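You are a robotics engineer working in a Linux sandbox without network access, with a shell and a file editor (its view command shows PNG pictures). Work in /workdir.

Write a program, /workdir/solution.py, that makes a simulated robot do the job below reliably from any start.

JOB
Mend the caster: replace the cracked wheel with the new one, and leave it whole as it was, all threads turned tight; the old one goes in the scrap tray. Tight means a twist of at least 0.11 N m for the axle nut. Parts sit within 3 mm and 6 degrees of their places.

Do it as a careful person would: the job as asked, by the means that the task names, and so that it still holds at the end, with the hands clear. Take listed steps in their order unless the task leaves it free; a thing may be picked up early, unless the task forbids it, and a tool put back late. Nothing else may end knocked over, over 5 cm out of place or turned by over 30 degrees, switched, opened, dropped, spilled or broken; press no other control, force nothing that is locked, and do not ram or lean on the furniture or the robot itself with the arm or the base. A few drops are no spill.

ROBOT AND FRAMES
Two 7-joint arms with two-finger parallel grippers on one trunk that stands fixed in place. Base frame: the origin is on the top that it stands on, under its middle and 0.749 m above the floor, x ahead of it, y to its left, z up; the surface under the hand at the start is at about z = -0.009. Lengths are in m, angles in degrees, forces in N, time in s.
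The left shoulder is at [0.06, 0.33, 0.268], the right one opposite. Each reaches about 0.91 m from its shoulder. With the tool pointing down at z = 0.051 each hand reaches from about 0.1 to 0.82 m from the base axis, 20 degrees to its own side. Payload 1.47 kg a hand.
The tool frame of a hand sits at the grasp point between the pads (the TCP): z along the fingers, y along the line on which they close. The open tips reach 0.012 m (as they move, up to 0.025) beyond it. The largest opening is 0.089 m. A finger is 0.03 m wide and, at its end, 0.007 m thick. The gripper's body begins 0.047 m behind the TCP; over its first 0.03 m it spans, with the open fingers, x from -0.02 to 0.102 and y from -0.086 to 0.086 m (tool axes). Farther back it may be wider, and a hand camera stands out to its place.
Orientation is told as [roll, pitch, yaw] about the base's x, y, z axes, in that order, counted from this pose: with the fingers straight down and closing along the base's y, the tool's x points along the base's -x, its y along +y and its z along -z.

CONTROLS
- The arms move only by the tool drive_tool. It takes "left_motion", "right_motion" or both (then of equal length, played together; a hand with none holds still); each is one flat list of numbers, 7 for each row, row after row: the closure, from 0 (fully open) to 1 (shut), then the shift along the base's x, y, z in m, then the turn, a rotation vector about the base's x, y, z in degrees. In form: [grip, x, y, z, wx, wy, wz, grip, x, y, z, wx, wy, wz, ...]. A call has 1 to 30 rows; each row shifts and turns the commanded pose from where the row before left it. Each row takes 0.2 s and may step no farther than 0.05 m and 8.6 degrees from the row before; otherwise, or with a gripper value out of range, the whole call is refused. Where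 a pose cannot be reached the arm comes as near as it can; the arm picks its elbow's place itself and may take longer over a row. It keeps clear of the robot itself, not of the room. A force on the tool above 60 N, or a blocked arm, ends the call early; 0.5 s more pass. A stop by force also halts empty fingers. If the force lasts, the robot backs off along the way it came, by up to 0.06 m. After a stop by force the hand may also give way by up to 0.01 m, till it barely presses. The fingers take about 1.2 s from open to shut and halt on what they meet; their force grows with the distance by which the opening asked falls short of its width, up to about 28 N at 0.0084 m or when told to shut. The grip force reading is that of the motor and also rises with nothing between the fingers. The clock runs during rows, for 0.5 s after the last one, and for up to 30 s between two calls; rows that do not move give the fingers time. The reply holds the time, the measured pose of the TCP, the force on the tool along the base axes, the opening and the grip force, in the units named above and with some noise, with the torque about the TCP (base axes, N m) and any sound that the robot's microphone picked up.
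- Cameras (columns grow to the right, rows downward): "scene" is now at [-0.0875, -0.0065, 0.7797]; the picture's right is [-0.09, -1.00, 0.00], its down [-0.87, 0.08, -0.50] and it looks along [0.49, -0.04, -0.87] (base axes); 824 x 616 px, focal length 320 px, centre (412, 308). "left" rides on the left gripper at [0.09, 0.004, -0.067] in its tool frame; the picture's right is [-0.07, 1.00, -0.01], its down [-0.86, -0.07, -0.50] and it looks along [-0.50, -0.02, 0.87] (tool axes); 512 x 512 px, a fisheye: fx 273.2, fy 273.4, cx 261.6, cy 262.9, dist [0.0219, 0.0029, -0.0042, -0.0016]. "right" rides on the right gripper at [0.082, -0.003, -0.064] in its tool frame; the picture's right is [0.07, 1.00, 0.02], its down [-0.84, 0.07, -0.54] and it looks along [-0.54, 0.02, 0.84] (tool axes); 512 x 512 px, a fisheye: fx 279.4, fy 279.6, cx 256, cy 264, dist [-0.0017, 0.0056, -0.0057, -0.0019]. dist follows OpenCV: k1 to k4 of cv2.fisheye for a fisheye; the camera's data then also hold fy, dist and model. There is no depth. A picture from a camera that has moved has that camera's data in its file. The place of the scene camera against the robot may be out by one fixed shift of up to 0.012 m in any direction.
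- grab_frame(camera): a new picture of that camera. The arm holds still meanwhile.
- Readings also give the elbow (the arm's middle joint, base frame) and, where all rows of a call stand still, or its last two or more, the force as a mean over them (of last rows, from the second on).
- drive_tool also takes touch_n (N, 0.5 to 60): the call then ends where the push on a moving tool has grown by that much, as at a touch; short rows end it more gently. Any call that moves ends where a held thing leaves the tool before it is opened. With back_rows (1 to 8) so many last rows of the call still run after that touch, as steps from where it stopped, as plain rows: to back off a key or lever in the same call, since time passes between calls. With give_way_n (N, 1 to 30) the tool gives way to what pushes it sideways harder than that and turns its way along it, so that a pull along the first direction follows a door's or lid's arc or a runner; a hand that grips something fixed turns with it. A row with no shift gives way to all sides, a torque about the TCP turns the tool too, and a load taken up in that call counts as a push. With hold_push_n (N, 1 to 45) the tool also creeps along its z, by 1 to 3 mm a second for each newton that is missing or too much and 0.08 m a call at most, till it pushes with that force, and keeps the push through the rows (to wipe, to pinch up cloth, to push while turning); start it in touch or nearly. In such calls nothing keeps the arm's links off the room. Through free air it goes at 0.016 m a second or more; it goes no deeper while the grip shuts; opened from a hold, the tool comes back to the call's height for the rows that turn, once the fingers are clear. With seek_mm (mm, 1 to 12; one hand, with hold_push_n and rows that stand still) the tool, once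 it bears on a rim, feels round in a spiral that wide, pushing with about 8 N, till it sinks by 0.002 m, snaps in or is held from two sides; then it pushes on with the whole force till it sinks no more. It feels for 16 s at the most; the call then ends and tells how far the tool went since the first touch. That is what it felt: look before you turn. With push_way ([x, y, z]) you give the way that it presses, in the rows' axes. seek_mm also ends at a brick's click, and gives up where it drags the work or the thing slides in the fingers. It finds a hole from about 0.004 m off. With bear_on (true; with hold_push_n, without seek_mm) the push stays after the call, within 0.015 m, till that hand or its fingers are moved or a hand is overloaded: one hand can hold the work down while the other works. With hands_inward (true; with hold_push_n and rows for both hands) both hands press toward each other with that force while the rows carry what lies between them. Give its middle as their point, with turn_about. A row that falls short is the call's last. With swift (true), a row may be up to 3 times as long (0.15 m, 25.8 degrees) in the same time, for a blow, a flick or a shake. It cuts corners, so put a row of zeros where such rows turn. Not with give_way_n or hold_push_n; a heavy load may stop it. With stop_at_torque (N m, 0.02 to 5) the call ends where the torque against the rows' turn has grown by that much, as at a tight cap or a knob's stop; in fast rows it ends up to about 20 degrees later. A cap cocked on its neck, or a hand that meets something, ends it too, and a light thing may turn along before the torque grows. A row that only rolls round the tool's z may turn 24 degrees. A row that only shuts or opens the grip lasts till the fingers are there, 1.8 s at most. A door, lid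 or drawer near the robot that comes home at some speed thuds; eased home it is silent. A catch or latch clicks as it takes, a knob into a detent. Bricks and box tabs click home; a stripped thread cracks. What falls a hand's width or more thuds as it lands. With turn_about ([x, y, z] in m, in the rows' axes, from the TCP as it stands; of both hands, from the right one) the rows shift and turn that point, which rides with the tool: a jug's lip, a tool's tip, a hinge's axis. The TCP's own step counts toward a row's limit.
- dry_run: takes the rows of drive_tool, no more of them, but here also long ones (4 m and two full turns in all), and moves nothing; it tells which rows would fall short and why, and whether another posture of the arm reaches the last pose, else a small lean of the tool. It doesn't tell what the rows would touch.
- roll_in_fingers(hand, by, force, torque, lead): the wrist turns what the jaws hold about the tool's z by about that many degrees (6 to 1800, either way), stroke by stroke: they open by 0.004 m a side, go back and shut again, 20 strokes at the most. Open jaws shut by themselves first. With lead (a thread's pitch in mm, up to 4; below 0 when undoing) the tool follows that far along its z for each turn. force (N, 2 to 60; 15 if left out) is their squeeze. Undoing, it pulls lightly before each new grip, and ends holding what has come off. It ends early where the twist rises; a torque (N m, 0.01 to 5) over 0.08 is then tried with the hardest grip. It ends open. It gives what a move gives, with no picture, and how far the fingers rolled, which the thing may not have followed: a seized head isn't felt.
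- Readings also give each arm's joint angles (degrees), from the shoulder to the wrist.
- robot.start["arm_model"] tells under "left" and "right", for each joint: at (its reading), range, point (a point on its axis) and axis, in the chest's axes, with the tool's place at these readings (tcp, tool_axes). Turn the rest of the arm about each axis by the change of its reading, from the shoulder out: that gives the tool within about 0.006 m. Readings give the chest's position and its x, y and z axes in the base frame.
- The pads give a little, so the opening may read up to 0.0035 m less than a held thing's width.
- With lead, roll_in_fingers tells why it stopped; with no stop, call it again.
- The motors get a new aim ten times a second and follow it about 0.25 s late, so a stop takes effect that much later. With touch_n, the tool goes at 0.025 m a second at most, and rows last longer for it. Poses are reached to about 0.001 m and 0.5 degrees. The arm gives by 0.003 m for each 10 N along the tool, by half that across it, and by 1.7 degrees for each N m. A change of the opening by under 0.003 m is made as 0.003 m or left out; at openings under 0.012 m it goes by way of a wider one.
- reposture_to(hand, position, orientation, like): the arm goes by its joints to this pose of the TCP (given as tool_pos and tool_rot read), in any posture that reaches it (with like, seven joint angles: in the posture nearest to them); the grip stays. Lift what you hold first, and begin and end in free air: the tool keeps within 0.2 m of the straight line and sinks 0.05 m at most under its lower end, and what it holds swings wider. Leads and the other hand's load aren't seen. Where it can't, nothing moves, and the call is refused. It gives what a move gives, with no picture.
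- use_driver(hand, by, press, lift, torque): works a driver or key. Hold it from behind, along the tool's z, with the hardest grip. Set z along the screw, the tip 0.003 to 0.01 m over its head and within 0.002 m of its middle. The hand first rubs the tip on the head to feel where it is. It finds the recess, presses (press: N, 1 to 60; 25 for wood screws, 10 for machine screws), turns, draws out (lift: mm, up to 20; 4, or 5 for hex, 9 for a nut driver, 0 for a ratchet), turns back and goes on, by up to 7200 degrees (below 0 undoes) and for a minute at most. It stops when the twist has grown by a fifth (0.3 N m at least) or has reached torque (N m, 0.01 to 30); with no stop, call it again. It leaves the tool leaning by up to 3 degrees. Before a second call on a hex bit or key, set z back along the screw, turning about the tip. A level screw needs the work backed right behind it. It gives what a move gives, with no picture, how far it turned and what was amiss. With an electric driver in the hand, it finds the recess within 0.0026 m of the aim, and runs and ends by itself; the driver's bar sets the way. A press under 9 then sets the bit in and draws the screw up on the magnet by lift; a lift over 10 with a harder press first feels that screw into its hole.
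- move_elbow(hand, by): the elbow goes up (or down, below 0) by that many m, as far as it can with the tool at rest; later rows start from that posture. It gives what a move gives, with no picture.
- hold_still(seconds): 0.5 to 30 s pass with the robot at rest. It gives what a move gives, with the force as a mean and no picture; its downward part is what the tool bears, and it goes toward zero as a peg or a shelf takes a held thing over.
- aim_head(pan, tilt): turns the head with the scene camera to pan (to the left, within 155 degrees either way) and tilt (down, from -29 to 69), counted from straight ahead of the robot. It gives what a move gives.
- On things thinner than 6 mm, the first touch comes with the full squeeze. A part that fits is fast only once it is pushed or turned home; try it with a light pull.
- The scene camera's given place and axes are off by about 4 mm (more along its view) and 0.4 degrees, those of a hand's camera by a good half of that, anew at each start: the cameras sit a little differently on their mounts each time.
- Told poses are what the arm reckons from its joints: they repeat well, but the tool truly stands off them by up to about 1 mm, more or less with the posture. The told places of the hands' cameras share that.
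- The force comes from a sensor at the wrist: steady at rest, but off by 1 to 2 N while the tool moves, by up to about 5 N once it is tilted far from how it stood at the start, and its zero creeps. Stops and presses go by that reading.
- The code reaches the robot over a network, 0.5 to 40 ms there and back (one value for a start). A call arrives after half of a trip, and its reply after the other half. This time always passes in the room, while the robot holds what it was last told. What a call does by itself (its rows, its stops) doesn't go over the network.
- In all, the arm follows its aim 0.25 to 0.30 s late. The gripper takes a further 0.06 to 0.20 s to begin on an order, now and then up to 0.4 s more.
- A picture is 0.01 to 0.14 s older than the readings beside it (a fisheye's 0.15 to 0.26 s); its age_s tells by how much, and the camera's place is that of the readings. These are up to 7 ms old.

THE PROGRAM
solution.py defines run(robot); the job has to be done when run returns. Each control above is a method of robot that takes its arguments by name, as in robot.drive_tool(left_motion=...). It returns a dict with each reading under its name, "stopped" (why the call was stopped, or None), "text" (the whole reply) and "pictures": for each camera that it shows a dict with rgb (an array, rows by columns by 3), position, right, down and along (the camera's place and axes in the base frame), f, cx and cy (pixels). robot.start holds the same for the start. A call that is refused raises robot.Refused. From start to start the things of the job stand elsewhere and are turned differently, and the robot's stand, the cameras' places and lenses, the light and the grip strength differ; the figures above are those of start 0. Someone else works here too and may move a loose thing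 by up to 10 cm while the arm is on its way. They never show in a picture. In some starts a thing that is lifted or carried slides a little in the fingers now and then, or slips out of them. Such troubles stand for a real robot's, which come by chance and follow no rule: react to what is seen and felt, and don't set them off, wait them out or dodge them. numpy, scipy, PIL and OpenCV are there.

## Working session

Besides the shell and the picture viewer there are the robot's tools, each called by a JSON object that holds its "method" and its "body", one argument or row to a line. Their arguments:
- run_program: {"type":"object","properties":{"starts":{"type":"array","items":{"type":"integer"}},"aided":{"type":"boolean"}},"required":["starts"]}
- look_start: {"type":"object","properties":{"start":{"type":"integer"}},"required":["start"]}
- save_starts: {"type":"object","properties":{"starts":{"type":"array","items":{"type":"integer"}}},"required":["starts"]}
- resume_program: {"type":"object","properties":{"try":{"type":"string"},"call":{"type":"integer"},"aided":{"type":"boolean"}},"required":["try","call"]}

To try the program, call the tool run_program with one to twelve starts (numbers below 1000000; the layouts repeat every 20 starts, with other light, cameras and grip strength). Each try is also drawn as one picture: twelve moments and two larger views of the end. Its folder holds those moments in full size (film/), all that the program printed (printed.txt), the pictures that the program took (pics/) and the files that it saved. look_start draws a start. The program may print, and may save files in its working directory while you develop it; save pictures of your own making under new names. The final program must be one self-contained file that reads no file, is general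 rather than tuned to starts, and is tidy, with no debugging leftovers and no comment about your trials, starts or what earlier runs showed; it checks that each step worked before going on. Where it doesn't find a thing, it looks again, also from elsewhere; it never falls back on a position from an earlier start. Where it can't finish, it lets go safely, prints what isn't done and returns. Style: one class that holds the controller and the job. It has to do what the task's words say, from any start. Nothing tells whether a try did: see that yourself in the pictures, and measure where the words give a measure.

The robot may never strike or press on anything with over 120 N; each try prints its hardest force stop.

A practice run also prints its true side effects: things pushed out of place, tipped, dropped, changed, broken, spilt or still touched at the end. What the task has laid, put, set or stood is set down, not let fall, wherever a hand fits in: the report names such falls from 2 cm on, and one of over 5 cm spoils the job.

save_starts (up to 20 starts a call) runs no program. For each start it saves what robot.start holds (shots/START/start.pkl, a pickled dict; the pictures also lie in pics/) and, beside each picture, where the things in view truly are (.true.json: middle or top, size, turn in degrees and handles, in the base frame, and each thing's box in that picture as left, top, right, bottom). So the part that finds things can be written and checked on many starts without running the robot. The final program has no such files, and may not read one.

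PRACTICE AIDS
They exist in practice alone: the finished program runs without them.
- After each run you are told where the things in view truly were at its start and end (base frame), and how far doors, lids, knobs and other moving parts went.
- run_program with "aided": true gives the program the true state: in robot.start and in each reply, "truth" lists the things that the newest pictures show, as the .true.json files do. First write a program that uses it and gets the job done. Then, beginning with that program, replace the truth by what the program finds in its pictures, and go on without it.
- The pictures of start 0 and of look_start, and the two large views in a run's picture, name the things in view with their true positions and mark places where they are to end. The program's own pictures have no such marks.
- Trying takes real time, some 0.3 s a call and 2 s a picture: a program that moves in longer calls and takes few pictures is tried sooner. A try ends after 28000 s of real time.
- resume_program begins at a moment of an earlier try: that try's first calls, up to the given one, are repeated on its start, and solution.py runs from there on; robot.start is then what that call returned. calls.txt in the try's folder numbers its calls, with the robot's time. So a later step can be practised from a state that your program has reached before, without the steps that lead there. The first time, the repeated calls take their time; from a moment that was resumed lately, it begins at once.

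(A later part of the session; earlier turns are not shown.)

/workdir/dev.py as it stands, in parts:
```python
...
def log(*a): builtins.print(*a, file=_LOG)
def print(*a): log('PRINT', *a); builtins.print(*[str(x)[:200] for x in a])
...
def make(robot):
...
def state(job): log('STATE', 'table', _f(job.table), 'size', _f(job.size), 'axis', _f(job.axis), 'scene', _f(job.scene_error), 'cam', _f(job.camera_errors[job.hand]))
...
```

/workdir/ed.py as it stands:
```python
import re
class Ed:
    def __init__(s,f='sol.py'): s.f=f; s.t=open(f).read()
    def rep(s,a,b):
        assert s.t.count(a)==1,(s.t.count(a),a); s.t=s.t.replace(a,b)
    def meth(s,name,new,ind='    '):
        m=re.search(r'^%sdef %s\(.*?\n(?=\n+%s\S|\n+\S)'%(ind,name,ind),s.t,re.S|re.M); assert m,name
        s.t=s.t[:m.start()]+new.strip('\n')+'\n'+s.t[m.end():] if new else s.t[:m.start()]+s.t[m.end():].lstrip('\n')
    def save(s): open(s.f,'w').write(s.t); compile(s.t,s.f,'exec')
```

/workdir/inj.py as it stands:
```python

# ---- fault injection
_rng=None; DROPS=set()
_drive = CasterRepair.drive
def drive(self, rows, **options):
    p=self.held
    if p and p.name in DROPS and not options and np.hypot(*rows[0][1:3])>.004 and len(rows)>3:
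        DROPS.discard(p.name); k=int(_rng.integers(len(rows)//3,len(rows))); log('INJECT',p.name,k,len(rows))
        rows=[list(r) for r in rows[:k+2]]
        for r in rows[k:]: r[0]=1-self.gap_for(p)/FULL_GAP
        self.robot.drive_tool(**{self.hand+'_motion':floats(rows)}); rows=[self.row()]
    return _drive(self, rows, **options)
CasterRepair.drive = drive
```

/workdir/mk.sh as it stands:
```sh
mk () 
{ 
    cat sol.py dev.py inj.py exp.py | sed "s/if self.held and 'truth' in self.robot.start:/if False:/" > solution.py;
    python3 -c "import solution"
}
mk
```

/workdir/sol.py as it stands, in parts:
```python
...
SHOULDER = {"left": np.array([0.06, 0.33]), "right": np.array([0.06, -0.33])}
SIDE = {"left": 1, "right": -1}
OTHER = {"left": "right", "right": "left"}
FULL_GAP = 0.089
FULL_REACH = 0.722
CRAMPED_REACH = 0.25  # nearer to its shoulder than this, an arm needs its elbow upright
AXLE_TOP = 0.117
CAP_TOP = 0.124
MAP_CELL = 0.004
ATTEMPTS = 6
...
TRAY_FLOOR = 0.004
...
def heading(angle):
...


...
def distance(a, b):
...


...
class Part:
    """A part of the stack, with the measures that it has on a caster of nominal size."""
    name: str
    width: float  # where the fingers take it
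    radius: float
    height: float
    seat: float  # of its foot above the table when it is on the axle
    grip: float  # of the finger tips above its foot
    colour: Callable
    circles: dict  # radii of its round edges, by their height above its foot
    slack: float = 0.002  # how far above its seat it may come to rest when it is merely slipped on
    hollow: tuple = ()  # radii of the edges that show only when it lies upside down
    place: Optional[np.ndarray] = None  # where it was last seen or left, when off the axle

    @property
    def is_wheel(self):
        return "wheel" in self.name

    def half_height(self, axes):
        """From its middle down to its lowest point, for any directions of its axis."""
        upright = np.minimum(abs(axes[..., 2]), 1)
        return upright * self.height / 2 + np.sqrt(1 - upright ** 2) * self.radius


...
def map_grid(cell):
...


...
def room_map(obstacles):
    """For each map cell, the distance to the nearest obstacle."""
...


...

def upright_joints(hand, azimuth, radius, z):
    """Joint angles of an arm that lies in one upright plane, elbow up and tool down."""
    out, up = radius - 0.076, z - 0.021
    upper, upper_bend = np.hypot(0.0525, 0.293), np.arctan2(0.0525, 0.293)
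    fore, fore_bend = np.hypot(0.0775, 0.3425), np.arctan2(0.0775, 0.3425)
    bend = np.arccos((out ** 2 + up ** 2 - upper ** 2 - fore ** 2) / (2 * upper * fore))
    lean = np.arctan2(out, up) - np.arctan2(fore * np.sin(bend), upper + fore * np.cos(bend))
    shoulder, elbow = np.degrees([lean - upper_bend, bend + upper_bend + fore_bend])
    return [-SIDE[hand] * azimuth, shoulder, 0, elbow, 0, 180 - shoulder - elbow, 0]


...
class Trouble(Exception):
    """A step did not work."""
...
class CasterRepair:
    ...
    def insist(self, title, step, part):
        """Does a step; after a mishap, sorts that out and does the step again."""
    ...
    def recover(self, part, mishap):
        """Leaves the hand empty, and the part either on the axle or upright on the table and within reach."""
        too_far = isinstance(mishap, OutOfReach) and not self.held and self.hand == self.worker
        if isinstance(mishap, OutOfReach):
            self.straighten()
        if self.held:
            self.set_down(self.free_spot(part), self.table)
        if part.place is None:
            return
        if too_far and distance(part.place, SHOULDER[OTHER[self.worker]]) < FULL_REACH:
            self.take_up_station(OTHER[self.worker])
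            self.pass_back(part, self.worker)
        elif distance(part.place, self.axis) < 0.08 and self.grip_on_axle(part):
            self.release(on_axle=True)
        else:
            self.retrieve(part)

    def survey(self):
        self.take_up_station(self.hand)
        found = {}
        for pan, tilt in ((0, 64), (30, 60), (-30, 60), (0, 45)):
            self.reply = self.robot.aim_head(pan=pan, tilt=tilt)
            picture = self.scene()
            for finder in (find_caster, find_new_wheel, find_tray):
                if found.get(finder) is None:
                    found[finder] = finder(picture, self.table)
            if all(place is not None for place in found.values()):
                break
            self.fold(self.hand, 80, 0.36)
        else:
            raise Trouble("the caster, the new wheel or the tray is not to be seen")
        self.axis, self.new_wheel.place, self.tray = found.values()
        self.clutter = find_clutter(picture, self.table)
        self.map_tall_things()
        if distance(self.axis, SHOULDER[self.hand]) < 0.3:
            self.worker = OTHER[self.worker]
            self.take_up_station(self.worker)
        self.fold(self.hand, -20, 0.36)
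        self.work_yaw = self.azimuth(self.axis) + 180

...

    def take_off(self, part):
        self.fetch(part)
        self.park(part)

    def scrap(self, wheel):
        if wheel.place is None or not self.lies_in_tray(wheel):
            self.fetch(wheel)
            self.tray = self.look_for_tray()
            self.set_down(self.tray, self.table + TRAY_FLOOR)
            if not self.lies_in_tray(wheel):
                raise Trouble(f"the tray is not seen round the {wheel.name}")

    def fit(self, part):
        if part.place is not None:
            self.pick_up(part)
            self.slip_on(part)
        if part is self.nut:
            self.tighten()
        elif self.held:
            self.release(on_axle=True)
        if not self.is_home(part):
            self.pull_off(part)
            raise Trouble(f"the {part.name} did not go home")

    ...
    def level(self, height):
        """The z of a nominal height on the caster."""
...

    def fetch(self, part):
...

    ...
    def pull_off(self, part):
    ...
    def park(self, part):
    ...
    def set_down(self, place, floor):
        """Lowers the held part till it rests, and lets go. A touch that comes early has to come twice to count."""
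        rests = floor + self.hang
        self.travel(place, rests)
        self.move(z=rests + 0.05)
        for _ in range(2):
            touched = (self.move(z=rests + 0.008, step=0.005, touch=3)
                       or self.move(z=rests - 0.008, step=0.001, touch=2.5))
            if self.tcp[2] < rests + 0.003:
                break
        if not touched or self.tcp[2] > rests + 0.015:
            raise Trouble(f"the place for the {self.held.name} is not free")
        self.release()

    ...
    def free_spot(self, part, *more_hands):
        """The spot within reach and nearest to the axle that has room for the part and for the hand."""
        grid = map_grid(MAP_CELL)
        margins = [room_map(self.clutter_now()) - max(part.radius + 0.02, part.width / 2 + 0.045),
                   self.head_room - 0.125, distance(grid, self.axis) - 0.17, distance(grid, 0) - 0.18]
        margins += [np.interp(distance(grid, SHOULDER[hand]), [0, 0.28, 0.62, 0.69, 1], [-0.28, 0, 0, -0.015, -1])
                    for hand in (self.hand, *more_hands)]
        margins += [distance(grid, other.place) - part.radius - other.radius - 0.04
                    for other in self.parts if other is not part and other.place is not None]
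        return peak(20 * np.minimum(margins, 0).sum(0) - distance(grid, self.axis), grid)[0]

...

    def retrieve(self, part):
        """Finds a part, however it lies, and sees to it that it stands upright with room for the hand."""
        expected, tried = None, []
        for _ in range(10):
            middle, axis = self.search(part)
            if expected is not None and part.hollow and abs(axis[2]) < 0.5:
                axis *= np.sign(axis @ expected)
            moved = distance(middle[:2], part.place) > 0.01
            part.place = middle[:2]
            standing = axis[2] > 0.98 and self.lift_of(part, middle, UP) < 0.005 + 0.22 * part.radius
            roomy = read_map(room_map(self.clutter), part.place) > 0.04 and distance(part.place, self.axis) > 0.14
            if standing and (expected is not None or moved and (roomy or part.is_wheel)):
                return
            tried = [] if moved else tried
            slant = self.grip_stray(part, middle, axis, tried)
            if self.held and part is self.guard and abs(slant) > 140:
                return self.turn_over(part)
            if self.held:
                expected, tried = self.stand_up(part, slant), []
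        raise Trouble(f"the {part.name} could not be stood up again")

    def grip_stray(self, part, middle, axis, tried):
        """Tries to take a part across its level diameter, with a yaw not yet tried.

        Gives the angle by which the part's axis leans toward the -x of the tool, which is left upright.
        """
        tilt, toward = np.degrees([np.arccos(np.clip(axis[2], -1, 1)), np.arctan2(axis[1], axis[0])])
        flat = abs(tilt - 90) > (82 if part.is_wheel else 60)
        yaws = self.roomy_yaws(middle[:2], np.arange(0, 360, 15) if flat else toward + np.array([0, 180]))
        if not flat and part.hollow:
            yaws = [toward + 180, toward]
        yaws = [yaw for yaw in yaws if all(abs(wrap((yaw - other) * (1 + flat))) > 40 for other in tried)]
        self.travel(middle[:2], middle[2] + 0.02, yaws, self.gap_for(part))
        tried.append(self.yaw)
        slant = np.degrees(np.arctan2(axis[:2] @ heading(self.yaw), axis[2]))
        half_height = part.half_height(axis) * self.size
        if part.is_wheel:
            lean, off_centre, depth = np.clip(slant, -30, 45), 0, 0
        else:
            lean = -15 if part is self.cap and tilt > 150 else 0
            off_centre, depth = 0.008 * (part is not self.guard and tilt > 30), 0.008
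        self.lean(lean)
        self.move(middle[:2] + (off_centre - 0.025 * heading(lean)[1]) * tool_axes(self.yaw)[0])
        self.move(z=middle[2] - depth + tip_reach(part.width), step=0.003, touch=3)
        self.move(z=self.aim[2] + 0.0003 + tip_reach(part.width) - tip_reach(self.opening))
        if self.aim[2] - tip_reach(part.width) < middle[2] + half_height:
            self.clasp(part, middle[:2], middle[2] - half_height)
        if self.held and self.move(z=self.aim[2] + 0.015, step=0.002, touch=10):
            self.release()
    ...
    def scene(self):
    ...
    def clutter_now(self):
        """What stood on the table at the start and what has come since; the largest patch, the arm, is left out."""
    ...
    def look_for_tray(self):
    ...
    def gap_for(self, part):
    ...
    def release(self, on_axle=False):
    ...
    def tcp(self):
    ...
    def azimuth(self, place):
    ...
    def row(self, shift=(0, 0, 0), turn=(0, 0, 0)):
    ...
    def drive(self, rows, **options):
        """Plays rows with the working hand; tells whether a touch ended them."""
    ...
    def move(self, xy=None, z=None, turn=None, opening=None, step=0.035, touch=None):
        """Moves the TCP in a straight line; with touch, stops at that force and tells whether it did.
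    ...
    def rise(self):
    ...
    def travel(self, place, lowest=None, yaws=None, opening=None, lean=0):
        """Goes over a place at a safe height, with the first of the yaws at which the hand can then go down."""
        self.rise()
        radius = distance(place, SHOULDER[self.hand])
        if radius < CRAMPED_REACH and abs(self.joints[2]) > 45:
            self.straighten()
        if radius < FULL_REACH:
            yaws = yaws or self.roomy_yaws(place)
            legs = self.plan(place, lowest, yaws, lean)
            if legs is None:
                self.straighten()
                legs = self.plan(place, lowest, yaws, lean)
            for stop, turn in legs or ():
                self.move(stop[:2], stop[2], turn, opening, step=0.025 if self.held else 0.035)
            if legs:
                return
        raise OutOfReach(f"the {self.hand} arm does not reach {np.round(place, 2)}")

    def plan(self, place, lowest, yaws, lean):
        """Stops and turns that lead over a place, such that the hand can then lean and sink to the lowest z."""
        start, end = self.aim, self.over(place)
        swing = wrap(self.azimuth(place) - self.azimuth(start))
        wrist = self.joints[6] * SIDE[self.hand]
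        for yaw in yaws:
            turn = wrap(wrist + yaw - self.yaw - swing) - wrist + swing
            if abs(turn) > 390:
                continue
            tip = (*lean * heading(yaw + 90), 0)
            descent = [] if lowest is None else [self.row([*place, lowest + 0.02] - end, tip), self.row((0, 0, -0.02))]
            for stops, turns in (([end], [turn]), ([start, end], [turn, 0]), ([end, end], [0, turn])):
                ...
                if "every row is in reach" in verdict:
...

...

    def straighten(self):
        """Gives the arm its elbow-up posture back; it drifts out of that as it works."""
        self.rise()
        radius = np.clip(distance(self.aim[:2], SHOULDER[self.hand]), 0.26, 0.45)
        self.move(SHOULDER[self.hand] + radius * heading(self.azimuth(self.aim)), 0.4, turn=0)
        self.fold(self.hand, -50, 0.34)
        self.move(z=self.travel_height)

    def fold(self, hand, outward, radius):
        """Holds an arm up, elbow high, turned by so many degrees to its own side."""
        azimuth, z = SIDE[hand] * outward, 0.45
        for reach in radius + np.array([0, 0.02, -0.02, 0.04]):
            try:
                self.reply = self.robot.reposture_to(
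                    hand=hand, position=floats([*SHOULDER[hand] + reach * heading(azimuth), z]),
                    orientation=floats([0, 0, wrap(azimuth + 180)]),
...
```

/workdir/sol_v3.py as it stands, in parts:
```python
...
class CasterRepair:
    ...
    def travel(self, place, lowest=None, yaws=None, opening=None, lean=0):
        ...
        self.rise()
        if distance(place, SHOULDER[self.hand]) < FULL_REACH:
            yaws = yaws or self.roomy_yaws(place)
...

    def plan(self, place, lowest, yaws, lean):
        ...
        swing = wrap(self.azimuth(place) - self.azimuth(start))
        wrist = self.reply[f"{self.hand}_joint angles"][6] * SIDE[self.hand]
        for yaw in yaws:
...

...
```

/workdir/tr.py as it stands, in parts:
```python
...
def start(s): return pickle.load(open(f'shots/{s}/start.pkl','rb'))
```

View /workdir/v/a.png

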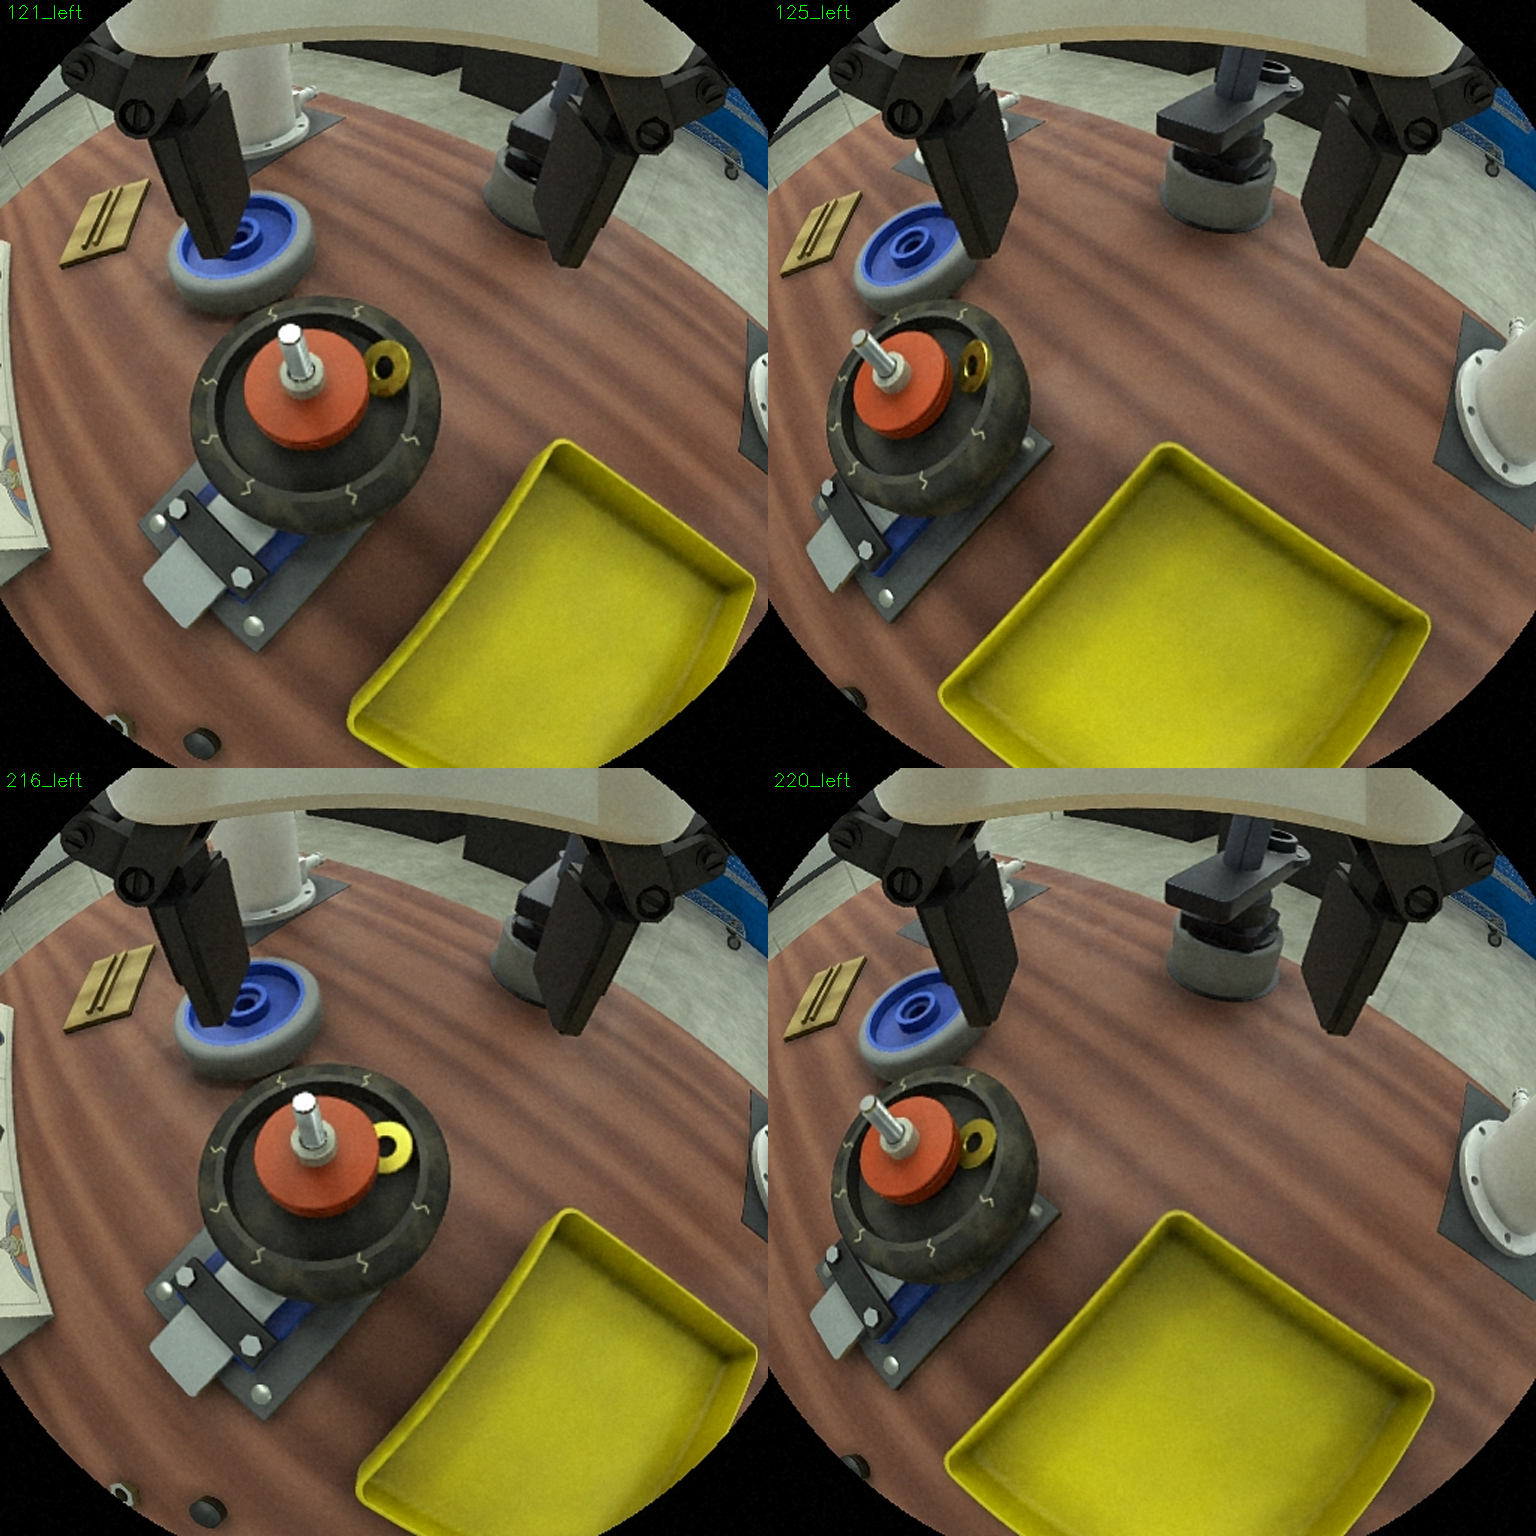

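```bash
cd /workdir && cp sol.py sol_v4.py && cat > /tmp/e.py <<'E'
from ed import *
e=Ed()
e.rep('CRAMPED_REACH = 0.25  # nearer to its shoulder than this, an arm needs its elbow upright\n','')
e.rep('FULL_REACH = 0.722\n','LEAST_REACH = 0.2\nFULL_REACH = 0.722\n')
e.rep('''        radius = distance(place, SHOULDER[self.hand])
        if radius < CRAMPED_REACH and abs(self.joints[2]) > 45:
            self.straighten()
        if radius < FULL_REACH:''','''        if distance(place, SHOULDER[self.hand]) < FULL_REACH:''')
e.rep('self.joints[6]','''self.reply[f"{self.hand}_joint angles"][6]''')
e.rep('''    @property
    def joints(self):
        return self.reply[f"{self.hand}_joint angles"]

''','')
e.rep('''def upright_joints(''','''def reach_margin(hand, places):
    """How far the worst of the places lies within the ring of the table that this arm reaches."""
    radii = distance(places, SHOULDER[hand])
    return min(radii.min() - LEAST_REACH, FULL_REACH - radii.max())


def upright_joints(''')
e.rep('''        if distance(self.axis, SHOULDER[self.hand]) < 0.3:
''','''        places = list(found.values())
        if reach_margin(self.worker, places) < min(0.02, reach_margin(OTHER[self.worker], places) - 0.03):
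''')
e.rep('''        if too_far and distance(part.place, SHOULDER[OTHER[self.worker]]) < FULL_REACH:''','''        if too_far and reach_margin(OTHER[self.worker], [part.place]) > -0.01:''')
e.meth('straighten','''
    def straighten(self):
        """Gives the arm its elbow-up posture back, if there is a way; it drifts out of that as it works."""
        self.rise()
        for radius, outward in ((0.42, -50), (0.5, -10), (0.42, 30)):
            self.move(SHOULDER[self.hand] + radius * heading(self.azimuth(self.aim)), 0.4, turn=0)
            try:
                self.fold(self.hand, outward, 0.36)
                break
            except Trouble:
                log('NOFOLD', outward, self.reply[f"{self.hand}_joint angles"])
                continue
        self.move(SHOULDER[self.hand] + 0.36 * heading(-50 * SIDE[self.hand]))
        self.move(z=self.travel_height)
''')
e.rep('''        if not touched or self.tcp[2] > rests + 0.015:
''','''        if not touched or self.tcp[2] > rests + 0.015:
            self.clutter |= distance(map_grid(MAP_CELL), place) < 0.02
''')
e.rep('''        margins = [room_map(self.clutter_now()) - max(part.radius + 0.02, part.width / 2 + 0.045),
                   self.head_room - 0.125,''','''        room = room_map(self.clutter_now())
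        margins = [room - max(part.radius + 0.02, part.width / 2 + 0.045), 5 * (room - part.radius - 0.005),
                   self.head_room - 0.125,''')
e.meth('look_for_tray','''
    def look_for(self, finder):
        """What a finder makes of the scene; the arm is taken out of the view if need be."""
        place = finder(self.scene(), self.table)
        if place is None:
            self.travel(SHOULDER[self.hand] + [0.36, 0])
            place = finder(self.scene(), self.table)
        return place
''')
e.rep('''            self.tray = self.look_for_tray()
            self.set_down(self.tray, self.table + TRAY_FLOOR)
''','''            tray = self.look_for(find_tray)
            if tray is None:
                raise Trouble("the scrap tray is not to be seen")
            self.tray = tray
            self.set_down(tray, self.table + TRAY_FLOOR)
''')
e.rep('''            self.release(on_axle=True)
        else:
            self.retrieve(part)
''','''            self.release(on_axle=True)
        elif not (part is self.new_wheel and self.trace_new_wheel()):
            self.retrieve(part)
''')
e.rep('''    def retrieve(self, part):''','''    def trace_new_wheel(self):
        """Tells whether the scene camera shows the new wheel somewhere else than before."""
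        seen = self.look_for(find_new_wheel)
        if seen is None or distance(seen, self.new_wheel.place) < 0.025:
            return False
        self.new_wheel.place = seen
        return True

    def is_on_wheel(self, middle):
        return distance(middle[:2], self.axis) < 0.05 and middle[2] > self.level(self.bearing.seat) - 0.012

    def retrieve(self, part):''')
e.rep('''            tried = [] if moved else tried
''','''            if self.is_on_wheel(middle) and self.guard.place is None:
                for cover in self.small_parts[:-1]:
                    self.insist(f"take off the {cover.name}", self.take_off, cover)
                continue
            tried = [] if moved else tried
''')
e.rep('''    def take_off(self, part):
        self.fetch(part)
        self.park(part)
''','''    def take_off(self, part):
        if part.place is None:
            self.pull_off(part)
            self.park(part)
''')
e.rep('''    def fit(self, part):
''','''    def fit(self, part):
        for lower in self.small_parts[:self.parts.index(part):-1]:
            if lower.place is not None:
                self.insist(f"fit the {lower.name}", self.fit, lower)
''')
e.rep('''        if not flat and part.hollow:
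            yaws = [toward + 180, toward]
''','''        opening, sunk = self.gap_for(part), self.is_on_wheel(middle) and part.radius < 0.02
        if flat and sunk:
            toward, opening = np.angle((self.axis - middle[:2]) @ [1, 1j], deg=True), opening - 0.008
        if sunk if flat else part.hollow:
            yaws = [toward + 180, toward]
''')
e.rep('''        self.travel(middle[:2], middle[2] + 0.02, yaws, self.gap_for(part))''','''        self.travel(middle[:2], middle[2] + 0.02, yaws, opening)''')
e.rep('''0.008 * (part is not self.guard and tilt > 30), 0.008''','''0.008 * (part is not self.guard and tilt > 30 and not sunk), 0.008''')
e.save()
E
PYTHONPATH=. python3 /tmp/e.py && cat > exp.py <<'E'

def run(robot):
    j=make(robot); j.opening=0; j.table=-.0011; j.held=j.old_wheel; j.hang=.046; j.axis=np.array([.245,.031])
    print(robot.start['left_joint angles'], j.tcp)
    j.straighten(); print(j.reply['left_joint angles'], j.tcp, j.yaw)
E
bash mk.sh; sed -i 's/look_for_tray/look_for/' dev.py
```

```text
(no output)
```

{"method": "resume_program", "body": {
  "try": "035_start191",
  "call": 170
}}

```text
start 191: the program ran to its end; ended at 481 s after 5 calls; force stops 0; side effects: cw wheel old is still touched; picture: runs/036_start191/film.png
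truly, at the start (base frame, m): new wheel middle [0.291, -0.126, 0.013], turned -83.0 degrees; thread guard middle [0.245, 0.031, 0.072], turned -85.0 degrees; axle spacer middle [0.245, 0.031, 0.082], turned -85.0 degrees; thick washer middle [0.245, 0.031, 0.088], turned -85.0 degrees; axle nut middle [0.245, 0.031, 0.096], turned -85.0 degrees; axle cap middle [0.245, 0.031, 0.111], turned -85.0 degrees; cracked wheel middle [0.245, 0.031, 0.051], turned -85.0 degrees; scrap top [0.244, 0.234, 0.002], turned -86.0 degrees; rubber mallet middle [0.545, 0.559, 0.027], turned -81.0 degrees; caster leaflet middle [0.483, -0.181, 0.124], turned -87.0 degrees; duct tape middle [0.543, 0.203, 0.024], turned -29.0 degrees
truly, at the end (base frame, m): wheel bearing middle [0.245, 0.031, 0.035], turned -85.0 degrees; new wheel middle [0.291, -0.126, 0.013], turned -83.0 degrees; wheel bearing middle [0.365, 0.528, 0.006], turned -93.0 degrees; thread guard middle [0.418, 0.442, 0.004], turned -84.0 degrees; axle spacer middle [0.334, 0.419, 0.002], turned -85.0 degrees; thick washer middle [0.418, 0.351, 0.0], turned -115.0 degrees; axle nut middle [0.271, -0.242, 0.003], turned 129.0 degrees; axle cap middle [0.166, -0.12, 0.006], turned -84.0 degrees; cracked wheel middle [0.292, 0.054, 0.143], turned -78.0 degrees; scrap top [0.244, 0.234, 0.002], turned -86.0 degrees; scrap tray middle [0.244, 0.234, 0.016], turned -86.0 degrees; caster leaflet middle [0.483, -0.181, 0.124], turned -87.0 degrees; duct tape middle [0.543, 0.203, 0.024], turned -29.0 degrees; washer rest middle [0.28, -0.345, 0.006], turned -72.0 degrees
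[-60.1, 35.7, 122.7, 143.7, -33.3, 62.2, 28.6] [0.2448 0.0318 0.1727]
[48.9, -17.4, 0.9, 143.9, 0.5, 53.5, -0.5] [0.2918 0.055  0.1747] 130.0
```

{"method": "resume_program", "body": {
  "try": "035_start191",
  "call": 249
}}

```text
start 191: the program ran to its end; ended at 593 s after 11 calls; force stops 0; side effects: cw wheel old is still touched; picture: runs/037_start191/film.png
truly, at the start (base frame, m): new wheel middle [0.291, -0.126, 0.013], turned -83.0 degrees; thread guard middle [0.245, 0.031, 0.072], turned -85.0 degrees; axle spacer middle [0.245, 0.031, 0.082], turned -85.0 degrees; thick washer middle [0.245, 0.031, 0.088], turned -85.0 degrees; axle nut middle [0.245, 0.031, 0.096], turned -85.0 degrees; axle cap middle [0.245, 0.031, 0.111], turned -85.0 degrees; cracked wheel middle [0.245, 0.031, 0.051], turned -85.0 degrees; scrap top [0.244, 0.234, 0.002], turned -86.0 degrees; rubber mallet middle [0.545, 0.559, 0.027], turned -81.0 degrees; caster leaflet middle [0.483, -0.181, 0.124], turned -87.0 degrees; duct tape middle [0.543, 0.203, 0.024], turned -29.0 degrees
truly, at the end (base frame, m): wheel bearing middle [0.245, 0.031, 0.035], turned -85.0 degrees; new wheel middle [0.291, -0.126, 0.013], turned -83.0 degrees; wheel bearing middle [0.365, 0.528, 0.006], turned -93.0 degrees; thread guard middle [0.418, 0.442, 0.004], turned -84.0 degrees; axle spacer middle [0.334, 0.419, 0.002], turned -85.0 degrees; thick washer middle [0.418, 0.351, 0.0], turned -115.0 degrees; axle nut middle [0.271, -0.242, 0.003], turned 129.0 degrees; axle cap middle [0.166, -0.12, 0.006], turned -84.0 degrees; cracked wheel middle [0.292, 0.055, 0.146], turned 142.0 degrees; scrap top [0.244, 0.234, 0.002], turned -86.0 degrees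; scrap tray middle [0.244, 0.234, 0.016], turned -86.0 degrees; caster leaflet middle [0.483, -0.181, 0.124], turned -87.0 degrees; duct tape middle [0.543, 0.203, 0.024], turned -29.0 degrees; washer rest middle [0.28, -0.345, 0.006], turned -72.0 degrees
[-105.3, 74.3, 103.9, 114.4, -69.9, 95.4, 135.5] [0.4567 0.5966 0.1733]
[20.3, -20.0, 28.3, 143.2, 11.4, 55.3, 30.5] [0.2917 0.0549 0.1782] 170.0
```

```bash
cd /workdir && cat runs/03[67]_start191/log.txt | cut -c1-150
```

```text
PRINT [-60.1, 35.7, 122.7, 143.7, -33.3, 62.2, 28.6] [0.2448 0.0318 0.1727]
> straighten ()
    #1 drive  t 465.6 [0.2449, 0.0319, 0.1769] [0.4, -0.2, 123.2] F [-0.1, -0.5, -3.5] M [0.04, -0.01, 0.01] g 0.0375  
    #2 drive  t 470.7 [0.2816, -0.0278, 0.4002] [0.3, -0.1, 123.2] F [-0.2, 0.0, -2.9] M [-0.01, -0.03, -0.02] g 0.0375  
    #3 repos  t 474.0 [0.291, 0.054, 0.4503] [0.1, 0.0, 130.0] F [-0.2, -0.1, -3.4] M [0.0, -0.02, 0.0] g 0.0375  
    #4 drive  t 474.7 [0.2923, 0.0548, 0.4501] [0.1, 0.0, 130.0] F [-0.2, -0.1, -3.1] M [-0.01, -0.02, 0.01] g 0.0375  
    #5 drive  t 480.9 [0.2918, 0.055, 0.1747] [0.1, 0.0, 130.0] F [-0.5, -0.2, -3.4] M [0.02, -0.07, 0.0] g 0.0375  
PRINT [48.9, -17.4, 0.9, 143.9, 0.5, 53.5, -0.5] [0.2918 0.055  0.1747] 130.0
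PRINT [-105.3, 74.3, 103.9, 114.4, -69.9, 95.4, 135.5] [0.4567 0.5966 0.1733]
> straighten ()
    #1 drive  t 573.5 [0.4568, 0.5967, 0.1763] [0.1, -0.2, -56.5] F [0.0, -0.2, -3.2] M [0.02, 0.01, -0.01] g 0.0372  
    #2 drive  t 578.6 [0.4088, 0.5639, 0.4] [0.2, -0.2, -56.5] F [0.0, -0.2, -2.8] M [0.0, 0.0, 0.0] g 0.0372  
NOFOLD -50 [-104.5, 58.2, 125.4, 94.2, -50.9, 116.6, 133.3]
    #7 drive  t 579.9 [0.4751, 0.6086, 0.3996] [0.1, -0.2, -56.5] F [-0.1, -0.3, -3.2] M [0.0, -0.03, 0.01] g 0.0372  
    #9 repos  t 583.5 [0.4343, 0.2642, 0.4497] [-0.1, -0.3, 170.1] F [-0.1, -0.1, -3.1] M [0.0, 0.0, 0.0] g 0.0372  
    #10 drive  t 586.4 [0.2919, 0.0549, 0.4497] [-0.1, -0.1, 170.0] F [-0.6, 0.0, -2.8] M [0.0, -0.06, 0.01] g 0.0372  
    #11 drive  t 592.7 [0.2917, 0.0549, 0.1782] [-0.1, -0.2, 170.0] F [-0.3, 0.0, -2.9] M [0.0, -0.03, -0.01] g 0.0372  
PRINT [20.3, -20.0, 28.3, 143.2, 11.4, 55.3, 30.5] [0.2917 0.0549 0.1782] 170.0
```

```bash
cd /workdir && cat > /tmp/e.py <<'E'
from ed import *
e=Ed()
e.rep('''                log('NOFOLD', outward, self.reply[f"{self.hand}_joint angles"])
''','')
e.save()
E
PYTHONPATH=. python3 /tmp/e.py; cat > exp.py <<'E'

def run(robot):
    j=make(robot); rng=np.random.default_rng(int(abs(robot.start['left_tool_pos'][0])*1e4)+int(robot.start['pictures']['scene']['rgb'].sum()%1000))
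    todo={'o':rng.choice(['cap','nut','washer','washer','spacer','bearing']),'f':rng.choice(['nut','washer','spacer','bearing','cap'])}; print(todo)
    def spoil(p,k):
        if todo.get(k)==p.name:
            del todo[k]; j.travel(j.axis+.037*heading(rng.uniform(0,360))); j.move(z=j.aim[2]-.015); log('INJECT',p.name)
            j.robot.drive_tool(**{j.hand+'_motion':[1-j.gap_for(p)/FULL_GAP,0,0,0,0,0,0]}); j.drive([j.row()])
    _park,_slip=j.park,j.slip_on
    def park(p): spoil(p,'o'); return _park(p)
    def slip_on(p): spoil(p,'f'); return _slip(p)
    j.park,j.slip_on=park,slip_on
    global ATTEMPTS; ATTEMPTS=3
    try: j.run()
    except Exception: print(traceback.format_exc()[-200:]); log(traceback.format_exc())
    state(j)
E
bash mk.sh
```

```text
(no output)
```

{"method": "run_program", "body": {
  "starts": [191,188,181,182,184,186,187,190],
  "aided": true
}}

```text
start 191: the program ran to its end; ended at 1049 s after 678 calls; force stops 0; side effects: none; picture: runs/038_start191/film.png
truly, at the start (base frame, m): new wheel middle [0.291, -0.126, 0.013], turned -83.0 degrees; thread guard middle [0.245, 0.031, 0.072], turned -85.0 degrees; axle spacer middle [0.245, 0.031, 0.082], turned -85.0 degrees; thick washer middle [0.245, 0.031, 0.088], turned -85.0 degrees; axle nut middle [0.245, 0.031, 0.096], turned -85.0 degrees; axle cap middle [0.245, 0.031, 0.111], turned -85.0 degrees; cracked wheel middle [0.245, 0.031, 0.051], turned -85.0 degrees; scrap top [0.244, 0.234, 0.002], turned -86.0 degrees; rubber mallet middle [0.545, 0.559, 0.027], turned -81.0 degrees; caster leaflet middle [0.483, -0.181, 0.124], turned -87.0 degrees; duct tape middle [0.543, 0.203, 0.024], turned -29.0 degrees
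truly, at the end (base frame, m): new wheel middle [0.291, -0.126, 0.013], turned -83.0 degrees; thread guard middle [0.245, 0.031, 0.072], turned -84.0 degrees; axle spacer middle [0.276, 0.014, 0.064], turned 30.0 degrees; thick washer middle [0.37, -0.506, 0.0], turned -38.0 degrees; axle nut middle [0.405, 0.14, 0.003], turned 93.0 degrees; axle cap middle [0.106, 0.145, 0.006], turned -100.0 degrees; cracked wheel middle [0.245, 0.031, 0.051], turned -85.0 degrees; scrap top [0.244, 0.234, 0.002], turned -86.0 degrees; caster leaflet middle [0.483, -0.181, 0.124], turned -87.0 degrees
{'o': np.str_('spacer'), 'f': np.str_('cap')}
Trying again to take off the spacer: the spacer slipped out of the fingers.
Trying again to take off the spacer: the spacer is nowhere to be seen.
Stopped, because the spacer is nowhere to be seen. Not done: take off the spacer; take off the guard; take off the bearing; lay the cracked wheel in the scrap tray; fit the new wheel; fit the bearing;

start 188: the program ran to its end; ended at 983 s after 686 calls; force stops 0; side effects: none; picture: runs/038_start188/film.png
truly, at the start (base frame, m): new wheel middle [0.327, -0.329, 0.01], turned 86.0 degrees; thread guard middle [0.295, -0.138, 0.07], turned -85.0 degrees; thick washer middle [0.295, -0.138, 0.086], turned -85.0 degrees; axle nut middle [0.295, -0.138, 0.094], turned -85.0 degrees; axle cap middle [0.295, -0.138, 0.109], turned -85.0 degrees; cracked wheel middle [0.295, -0.138, 0.048], turned -85.0 degrees; scrap top [0.303, 0.092, -0.002], turned -88.0 degrees; scrap tray middle [0.303, 0.092, 0.011], turned -88.0 degrees; caster leaflet middle [0.601, -0.358, 0.134], turned -85.0 degrees
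truly, at the end (base frame, m): new wheel middle [0.327, -0.329, 0.01], turned 86.0 degrees; thread guard middle [0.295, -0.138, 0.07], turned -85.0 degrees; thick washer middle [0.163, 0.081, -0.004], turned -85.0 degrees; axle nut middle [0.178, -0.016, 0.0], turned 112.0 degrees; axle cap middle [0.454, -0.028, 0.002], turned -85.0 degrees; cracked wheel middle [0.295, -0.138, 0.048], turned -85.0 degrees; scrap top [0.303, 0.092, -0.002], turned -88.0 degrees
{'o': np.str_('spacer'), 'f': np.str_('washer')}
Trying again to take off the spacer: the spacer slipped out of the fingers.
Trying again to take off the spacer: the spacer is nowhere to be seen.
Stopped, because the spacer is nowhere to be seen. Not done: take off the spacer; take off the guard; take off the bearing; lay the cracked wheel in the scrap tray; fit the new wheel; fit the bearing;

start 181: the program ran to its end; ended at 984 s after 611 calls; force stops 0; side effects: none; picture: runs/038_start181/film.png
truly, at the start (base frame, m): new wheel middle [0.224, -0.172, 0.015], turned 164.0 degrees; thread guard middle [0.307, -0.015, 0.077], turned -94.0 degrees; thick washer middle [0.307, -0.015, 0.094], turned -94.0 degrees; axle nut middle [0.307, -0.015, 0.102], turned -94.0 degrees; axle cap middle [0.307, -0.015, 0.117], turned -94.0 degrees; cracked wheel middle [0.307, -0.015, 0.055], turned -94.0 degrees; scrap top [0.339, 0.185, 0.004], turned -94.0 degrees; scrap tray middle [0.339, 0.185, 0.018], turned -94.0 degrees; caster leaflet middle [0.522, -0.348, 0.129], turned -107.0 degrees
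truly, at the end (base frame, m): new wheel middle [0.224, -0.172, 0.015], turned 164.0 degrees; wheel bearing middle [0.307, -0.015, 0.071], turned -178.0 degrees; thread guard middle [0.335, 0.392, 0.005], turned -96.0 degrees; axle spacer middle [0.166, 0.071, 0.004], turned -119.0 degrees; thick washer middle [0.338, -0.013, 0.065], turned 136.0 degrees; axle nut middle [0.55, 0.012, 0.005], turned -113.0 degrees; axle cap middle [0.507, 0.055, 0.007], turned -95.0 degrees; cracked wheel middle [0.307, -0.015, 0.055], turned 173.0 degrees; scrap top [0.339, 0.185, 0.004], turned -94.0 degrees; scrap tray middle [0.339, 0.185, 0.018], turned -94.0 degrees
{'o': np.str_('washer'), 'f': np.str_('spacer')}
Trying again to take off the washer: the washer slipped out of the fingers.
Trying again to take off the washer: the washer could not be stood up again.
Stopped, because the washer could not be stood up again. Not done: take off the washer; take off the spacer; take off the guard; take off the bearing; lay the cracked wheel in the scrap tray; fit the

start 182: the program ran to its end; ended at 1223 s after 848 calls; force stops 0; side effects: none; picture: runs/038_start182/film.png
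truly, at the start (base frame, m): new wheel middle [0.065, -0.157, 0.008], turned -106.0 degrees; thread guard middle [0.222, -0.14, 0.07], turned -85.0 degrees; axle spacer middle [0.222, -0.14, 0.08], turned -85.0 degrees; thick washer middle [0.222, -0.14, 0.086], turned -85.0 degrees; axle nut middle [0.222, -0.14, 0.094], turned -85.0 degrees; axle cap middle [0.222, -0.14, 0.109], turned -85.0 degrees; cracked wheel middle [0.222, -0.14, 0.047], turned -85.0 degrees; scrap top [0.22, 0.106, -0.004], turned -81.0 degrees; duct tape middle [0.51, 0.09, 0.017], turned -32.0 degrees; caster leaflet middle [0.46, -0.36, 0.124], turned -85.0 degrees; rubber mallet middle [0.448, 0.364, 0.021], turned -76.0 degrees; scrap tray middle [0.22, 0.106, 0.01], turned -81.0 degrees
truly, at the end (base frame, m): new wheel middle [0.222, -0.14, 0.047], turned 90.0 degrees; thread guard middle [0.222, -0.139, 0.07], turned -95.0 degrees; thick washer middle [0.222, -0.14, 0.086], turned -91.0 degrees; axle nut middle [0.21, -0.173, 0.061], turned -142.0 degrees; axle cap middle [0.378, -0.028, 0.0], turned -40.0 degrees; cracked wheel middle [0.222, 0.11, 0.012], turned -86.0 degrees; scrap top [0.22, 0.106, -0.004], turned -81.0 degrees; scrap tray middle [0.22, 0.106, 0.01], turned -81.0 degrees
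{'o': np.str_('spacer'), 'f': np.str_('nut')}
Trying again to take off the spacer: the spacer slipped out of the fingers.
Trying again to fit the nut: the nut slipped out of the fingers.
Trying again to fit the nut: the nut is nowhere to be seen.
Stopped, because the nut is nowhere to be seen. Not done: fit the nut; fit the cap; see that the cracked wheel still lies in the tray.

start 184: the program ran to its end; ended at 1001 s after 664 calls; force stops 0; side effects: none; picture: runs/038_start184/film.png
truly, at the start (base frame, m): new wheel middle [0.18, -0.182, 0.014], turned -93.0 degrees; thread guard middle [0.286, -0.129, 0.073], turned -95.0 degrees; axle spacer middle [0.286, -0.129, 0.083], turned -95.0 degrees; thick washer middle [0.286, -0.129, 0.089], turned -95.0 degrees; axle nut middle [0.286, -0.129, 0.097], turned -95.0 degrees; axle cap middle [0.286, -0.129, 0.111], turned -95.0 degrees; cracked wheel middle [0.286, -0.129, 0.052], turned -95.0 degrees; scrap top [0.332, 0.077, 0.003], turned -87.0 degrees; caster leaflet middle [0.469, -0.465, 0.133], turned -93.0 degrees; duct tape middle [0.596, 0.052, 0.025], turned -145.0 degrees; washer rest middle [0.218, -0.467, 0.007], turned -45.0 degrees; scrap tray middle [0.332, 0.077, 0.015], turned -87.0 degrees; rubber mallet middle [0.6, 0.345, 0.028], turned -106.0 degrees
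truly, at the end (base frame, m): new wheel middle [0.18, -0.182, 0.014], turned -93.0 degrees; wheel bearing middle [0.286, -0.129, 0.068], turned -93.0 degrees; thread guard middle [0.33, 0.247, 0.005], turned -101.0 degrees; axle spacer middle [0.467, -0.06, 0.003], turned -94.0 degrees; thick washer middle [0.261, -0.147, 0.069], turned 35.0 degrees; axle nut middle [0.19, 0.012, 0.004], turned -113.0 degrees; axle cap middle [0.18, 0.082, 0.007], turned -106.0 degrees; cracked wheel middle [0.285, -0.128, 0.052], turned -93.0 degrees; scrap top [0.332, 0.077, 0.003], turned -87.0 degrees; scrap tray middle [0.332, 0.077, 0.015], turned -87.0 degrees
{'o': np.str_('washer'), 'f': np.str_('spacer')}
Trying again to take off the cap: the cap slipped out of the fingers.
Trying again to take off the washer: the washer slipped out of the fingers.
Trying again to take off the guard: the guard was not felt on the axle.
Trying again to take off the washer: the washer could not be stood up again.
Stopped, because the left arm does not reach [ 0.24 -0.43]. Not done: take off the washer; take off the spacer; take off the guard; take off the bearing; lay the cracked wheel in the scrap tray; fit t

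start 186: the program ran to its end; ended at 677 s after 401 calls; force stops 0; side effects: none; picture: runs/038_start186/film.png
truly, at the start (base frame, m): new wheel middle [0.317, -0.238, 0.011], turned 97.0 degrees; thread guard middle [0.298, -0.031, 0.074], turned -92.0 degrees; thick washer middle [0.298, -0.031, 0.09], turned -92.0 degrees; axle nut middle [0.298, -0.031, 0.098], turned -92.0 degrees; axle cap middle [0.298, -0.031, 0.114], turned -92.0 degrees; cracked wheel middle [0.298, -0.031, 0.051], turned -92.0 degrees; scrap top [0.33, 0.196, -0.001], turned -96.0 degrees; caster leaflet middle [0.538, -0.297, 0.124], turned -101.0 degrees; scrap tray middle [0.33, 0.196, 0.012], turned -96.0 degrees; washer rest middle [0.325, -0.416, 0.002], turned 72.0 degrees
truly, at the end (base frame, m): new wheel middle [0.317, -0.238, 0.011], turned 97.0 degrees; wheel bearing middle [0.298, -0.031, 0.068], turned -127.0 degrees; thread guard middle [0.545, 0.2, 0.001], turned -88.0 degrees; axle spacer middle [0.166, 0.072, 0.0], turned -121.0 degrees; thick washer middle [0.49, 0.052, -0.003], turned -76.0 degrees; axle nut middle [0.146, -0.107, 0.001], turned 65.0 degrees; axle cap middle [0.331, -0.021, 0.065], turned 125.0 degrees; cracked wheel middle [0.298, -0.031, 0.051], turned -91.0 degrees; scrap top [0.33, 0.196, -0.001], turned -96.0 degrees; scrap tray middle [0.33, 0.196, 0.012], turned -96.0 degrees
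{'o': np.str_('cap'), 'f': np.str_('bearing')}
Trying again to take off the cap: the cap slipped out of the fingers.
Trying again to take off the guard: the guard was not felt on the axle.
Trying again to take off the guard: the guard was not felt on the axle.
Trying again to take off the cap: the guard was not felt on the axle.
Trying again to take off the guard: the guard was not felt on the axle.
Trying again to take off the guard: the guard was not felt on the axle.
Stopped, because the cap could not be stood up again. Not done: take off the cap; take off the nut; take off the washer; take off the spacer; take off the guard; take off the bearing; lay the cracked

start 187: the program ran to its end; ended at 803 s after 421 calls; force stops 0; side effects: none; picture: runs/038_start187/film.png
truly, at the start (base frame, m): new wheel middle [0.153, -0.206, 0.006], turned -85.0 degrees; thread guard middle [0.305, -0.088, 0.067], turned -96.0 degrees; thick washer middle [0.305, -0.088, 0.083], turned -96.0 degrees; axle nut middle [0.305, -0.088, 0.091], turned -96.0 degrees; axle cap middle [0.305, -0.088, 0.106], turned -96.0 degrees; cracked wheel middle [0.305, -0.088, 0.045], turned -96.0 degrees; scrap top [0.357, 0.129, -0.005], turned -109.0 degrees; caster leaflet middle [0.537, -0.314, 0.125], turned -96.0 degrees; scrap tray middle [0.357, 0.129, 0.008], turned -109.0 degrees; washer rest middle [0.247, -0.433, -0.001], turned -89.0 degrees; rubber mallet middle [0.645, 0.349, 0.02], turned -132.0 degrees; duct tape middle [0.641, 0.044, 0.016], turned 86.0 degrees
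truly, at the end (base frame, m): new wheel middle [0.153, -0.206, 0.006], turned -85.0 degrees; wheel bearing middle [0.304, -0.088, 0.061], turned -108.0 degrees; thread guard middle [0.342, 0.325, -0.003], turned -96.0 degrees; axle spacer middle [0.422, 0.281, -0.005], turned -97.0 degrees; thick washer middle [0.322, -0.063, 0.055], turned -143.0 degrees; axle nut middle [0.275, -0.256, -0.004], turned -89.0 degrees; axle cap middle [0.202, 0.049, -0.001], turned -126.0 degrees; cracked wheel middle [0.305, -0.089, 0.045], turned -108.0 degrees; scrap top [0.357, 0.129, -0.005], turned -109.0 degrees; scrap tray middle [0.357, 0.129, 0.008], turned -109.0 degrees
{'o': np.str_('washer'), 'f': np.str_('cap')}
Trying again to take off the washer: the washer slipped out of the fingers.
Trying again to take off the washer: a move was cut short (stopped in row 1 (left hand): the held thing left the tool; the commanded pose is now the measured one).
Stopped, because the washer could not be stood up again. Not done: take off the washer; take off the spacer; take off the guard; take off the bearing; lay the cracked wheel in the scrap tray; fit the

start 190: the program ran to its end; ended at 821 s after 550 calls; force stops 0; side effects: none; picture: runs/038_start190/film.png
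truly, at the start (base frame, m): new wheel middle [0.163, -0.093, 0.005], turned 121.0 degrees; thread guard middle [0.278, -0.026, 0.066], turned -93.0 degrees; thick washer middle [0.278, -0.026, 0.082], turned -93.0 degrees; axle nut middle [0.278, -0.026, 0.09], turned -93.0 degrees; axle cap middle [0.278, -0.026, 0.104], turned -93.0 degrees; cracked wheel middle [0.278, -0.026, 0.044], turned -93.0 degrees; scrap top [0.315, 0.183, -0.005], turned -101.0 degrees; caster leaflet middle [0.468, -0.296, 0.119], turned -101.0 degrees; scrap tray middle [0.315, 0.183, 0.009], turned -101.0 degrees; duct tape middle [0.612, 0.119, 0.014], turned -124.0 degrees; rubber mallet middle [0.611, 0.403, 0.019], turned -85.0 degrees
truly, at the end (base frame, m): new wheel middle [0.163, -0.093, 0.005], turned 121.0 degrees; thread guard middle [0.278, -0.026, 0.066], turned -99.0 degrees; thick washer middle [0.278, -0.026, 0.082], turned -97.0 degrees; axle nut middle [0.306, -0.003, 0.056], turned 33.0 degrees; axle cap middle [0.262, -0.197, -0.002], turned -93.0 degrees; cracked wheel middle [0.278, -0.026, 0.044], turned -93.0 degrees; scrap top [0.315, 0.183, -0.005], turned -101.0 degrees; scrap tray middle [0.315, 0.183, 0.009], turned -101.0 degrees
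{'o': np.str_('nut'), 'f': np.str_('washer')}
Trying again to take off the nut: the nut slipped out of the fingers.
Trying again to take off the nut: the nut is nowhere to be seen.
Stopped, because the nut is nowhere to be seen. Not done: take off the nut; take off the washer; take off the spacer; take off the guard; take off the bearing; lay the cracked wheel in the scrap tray;
```

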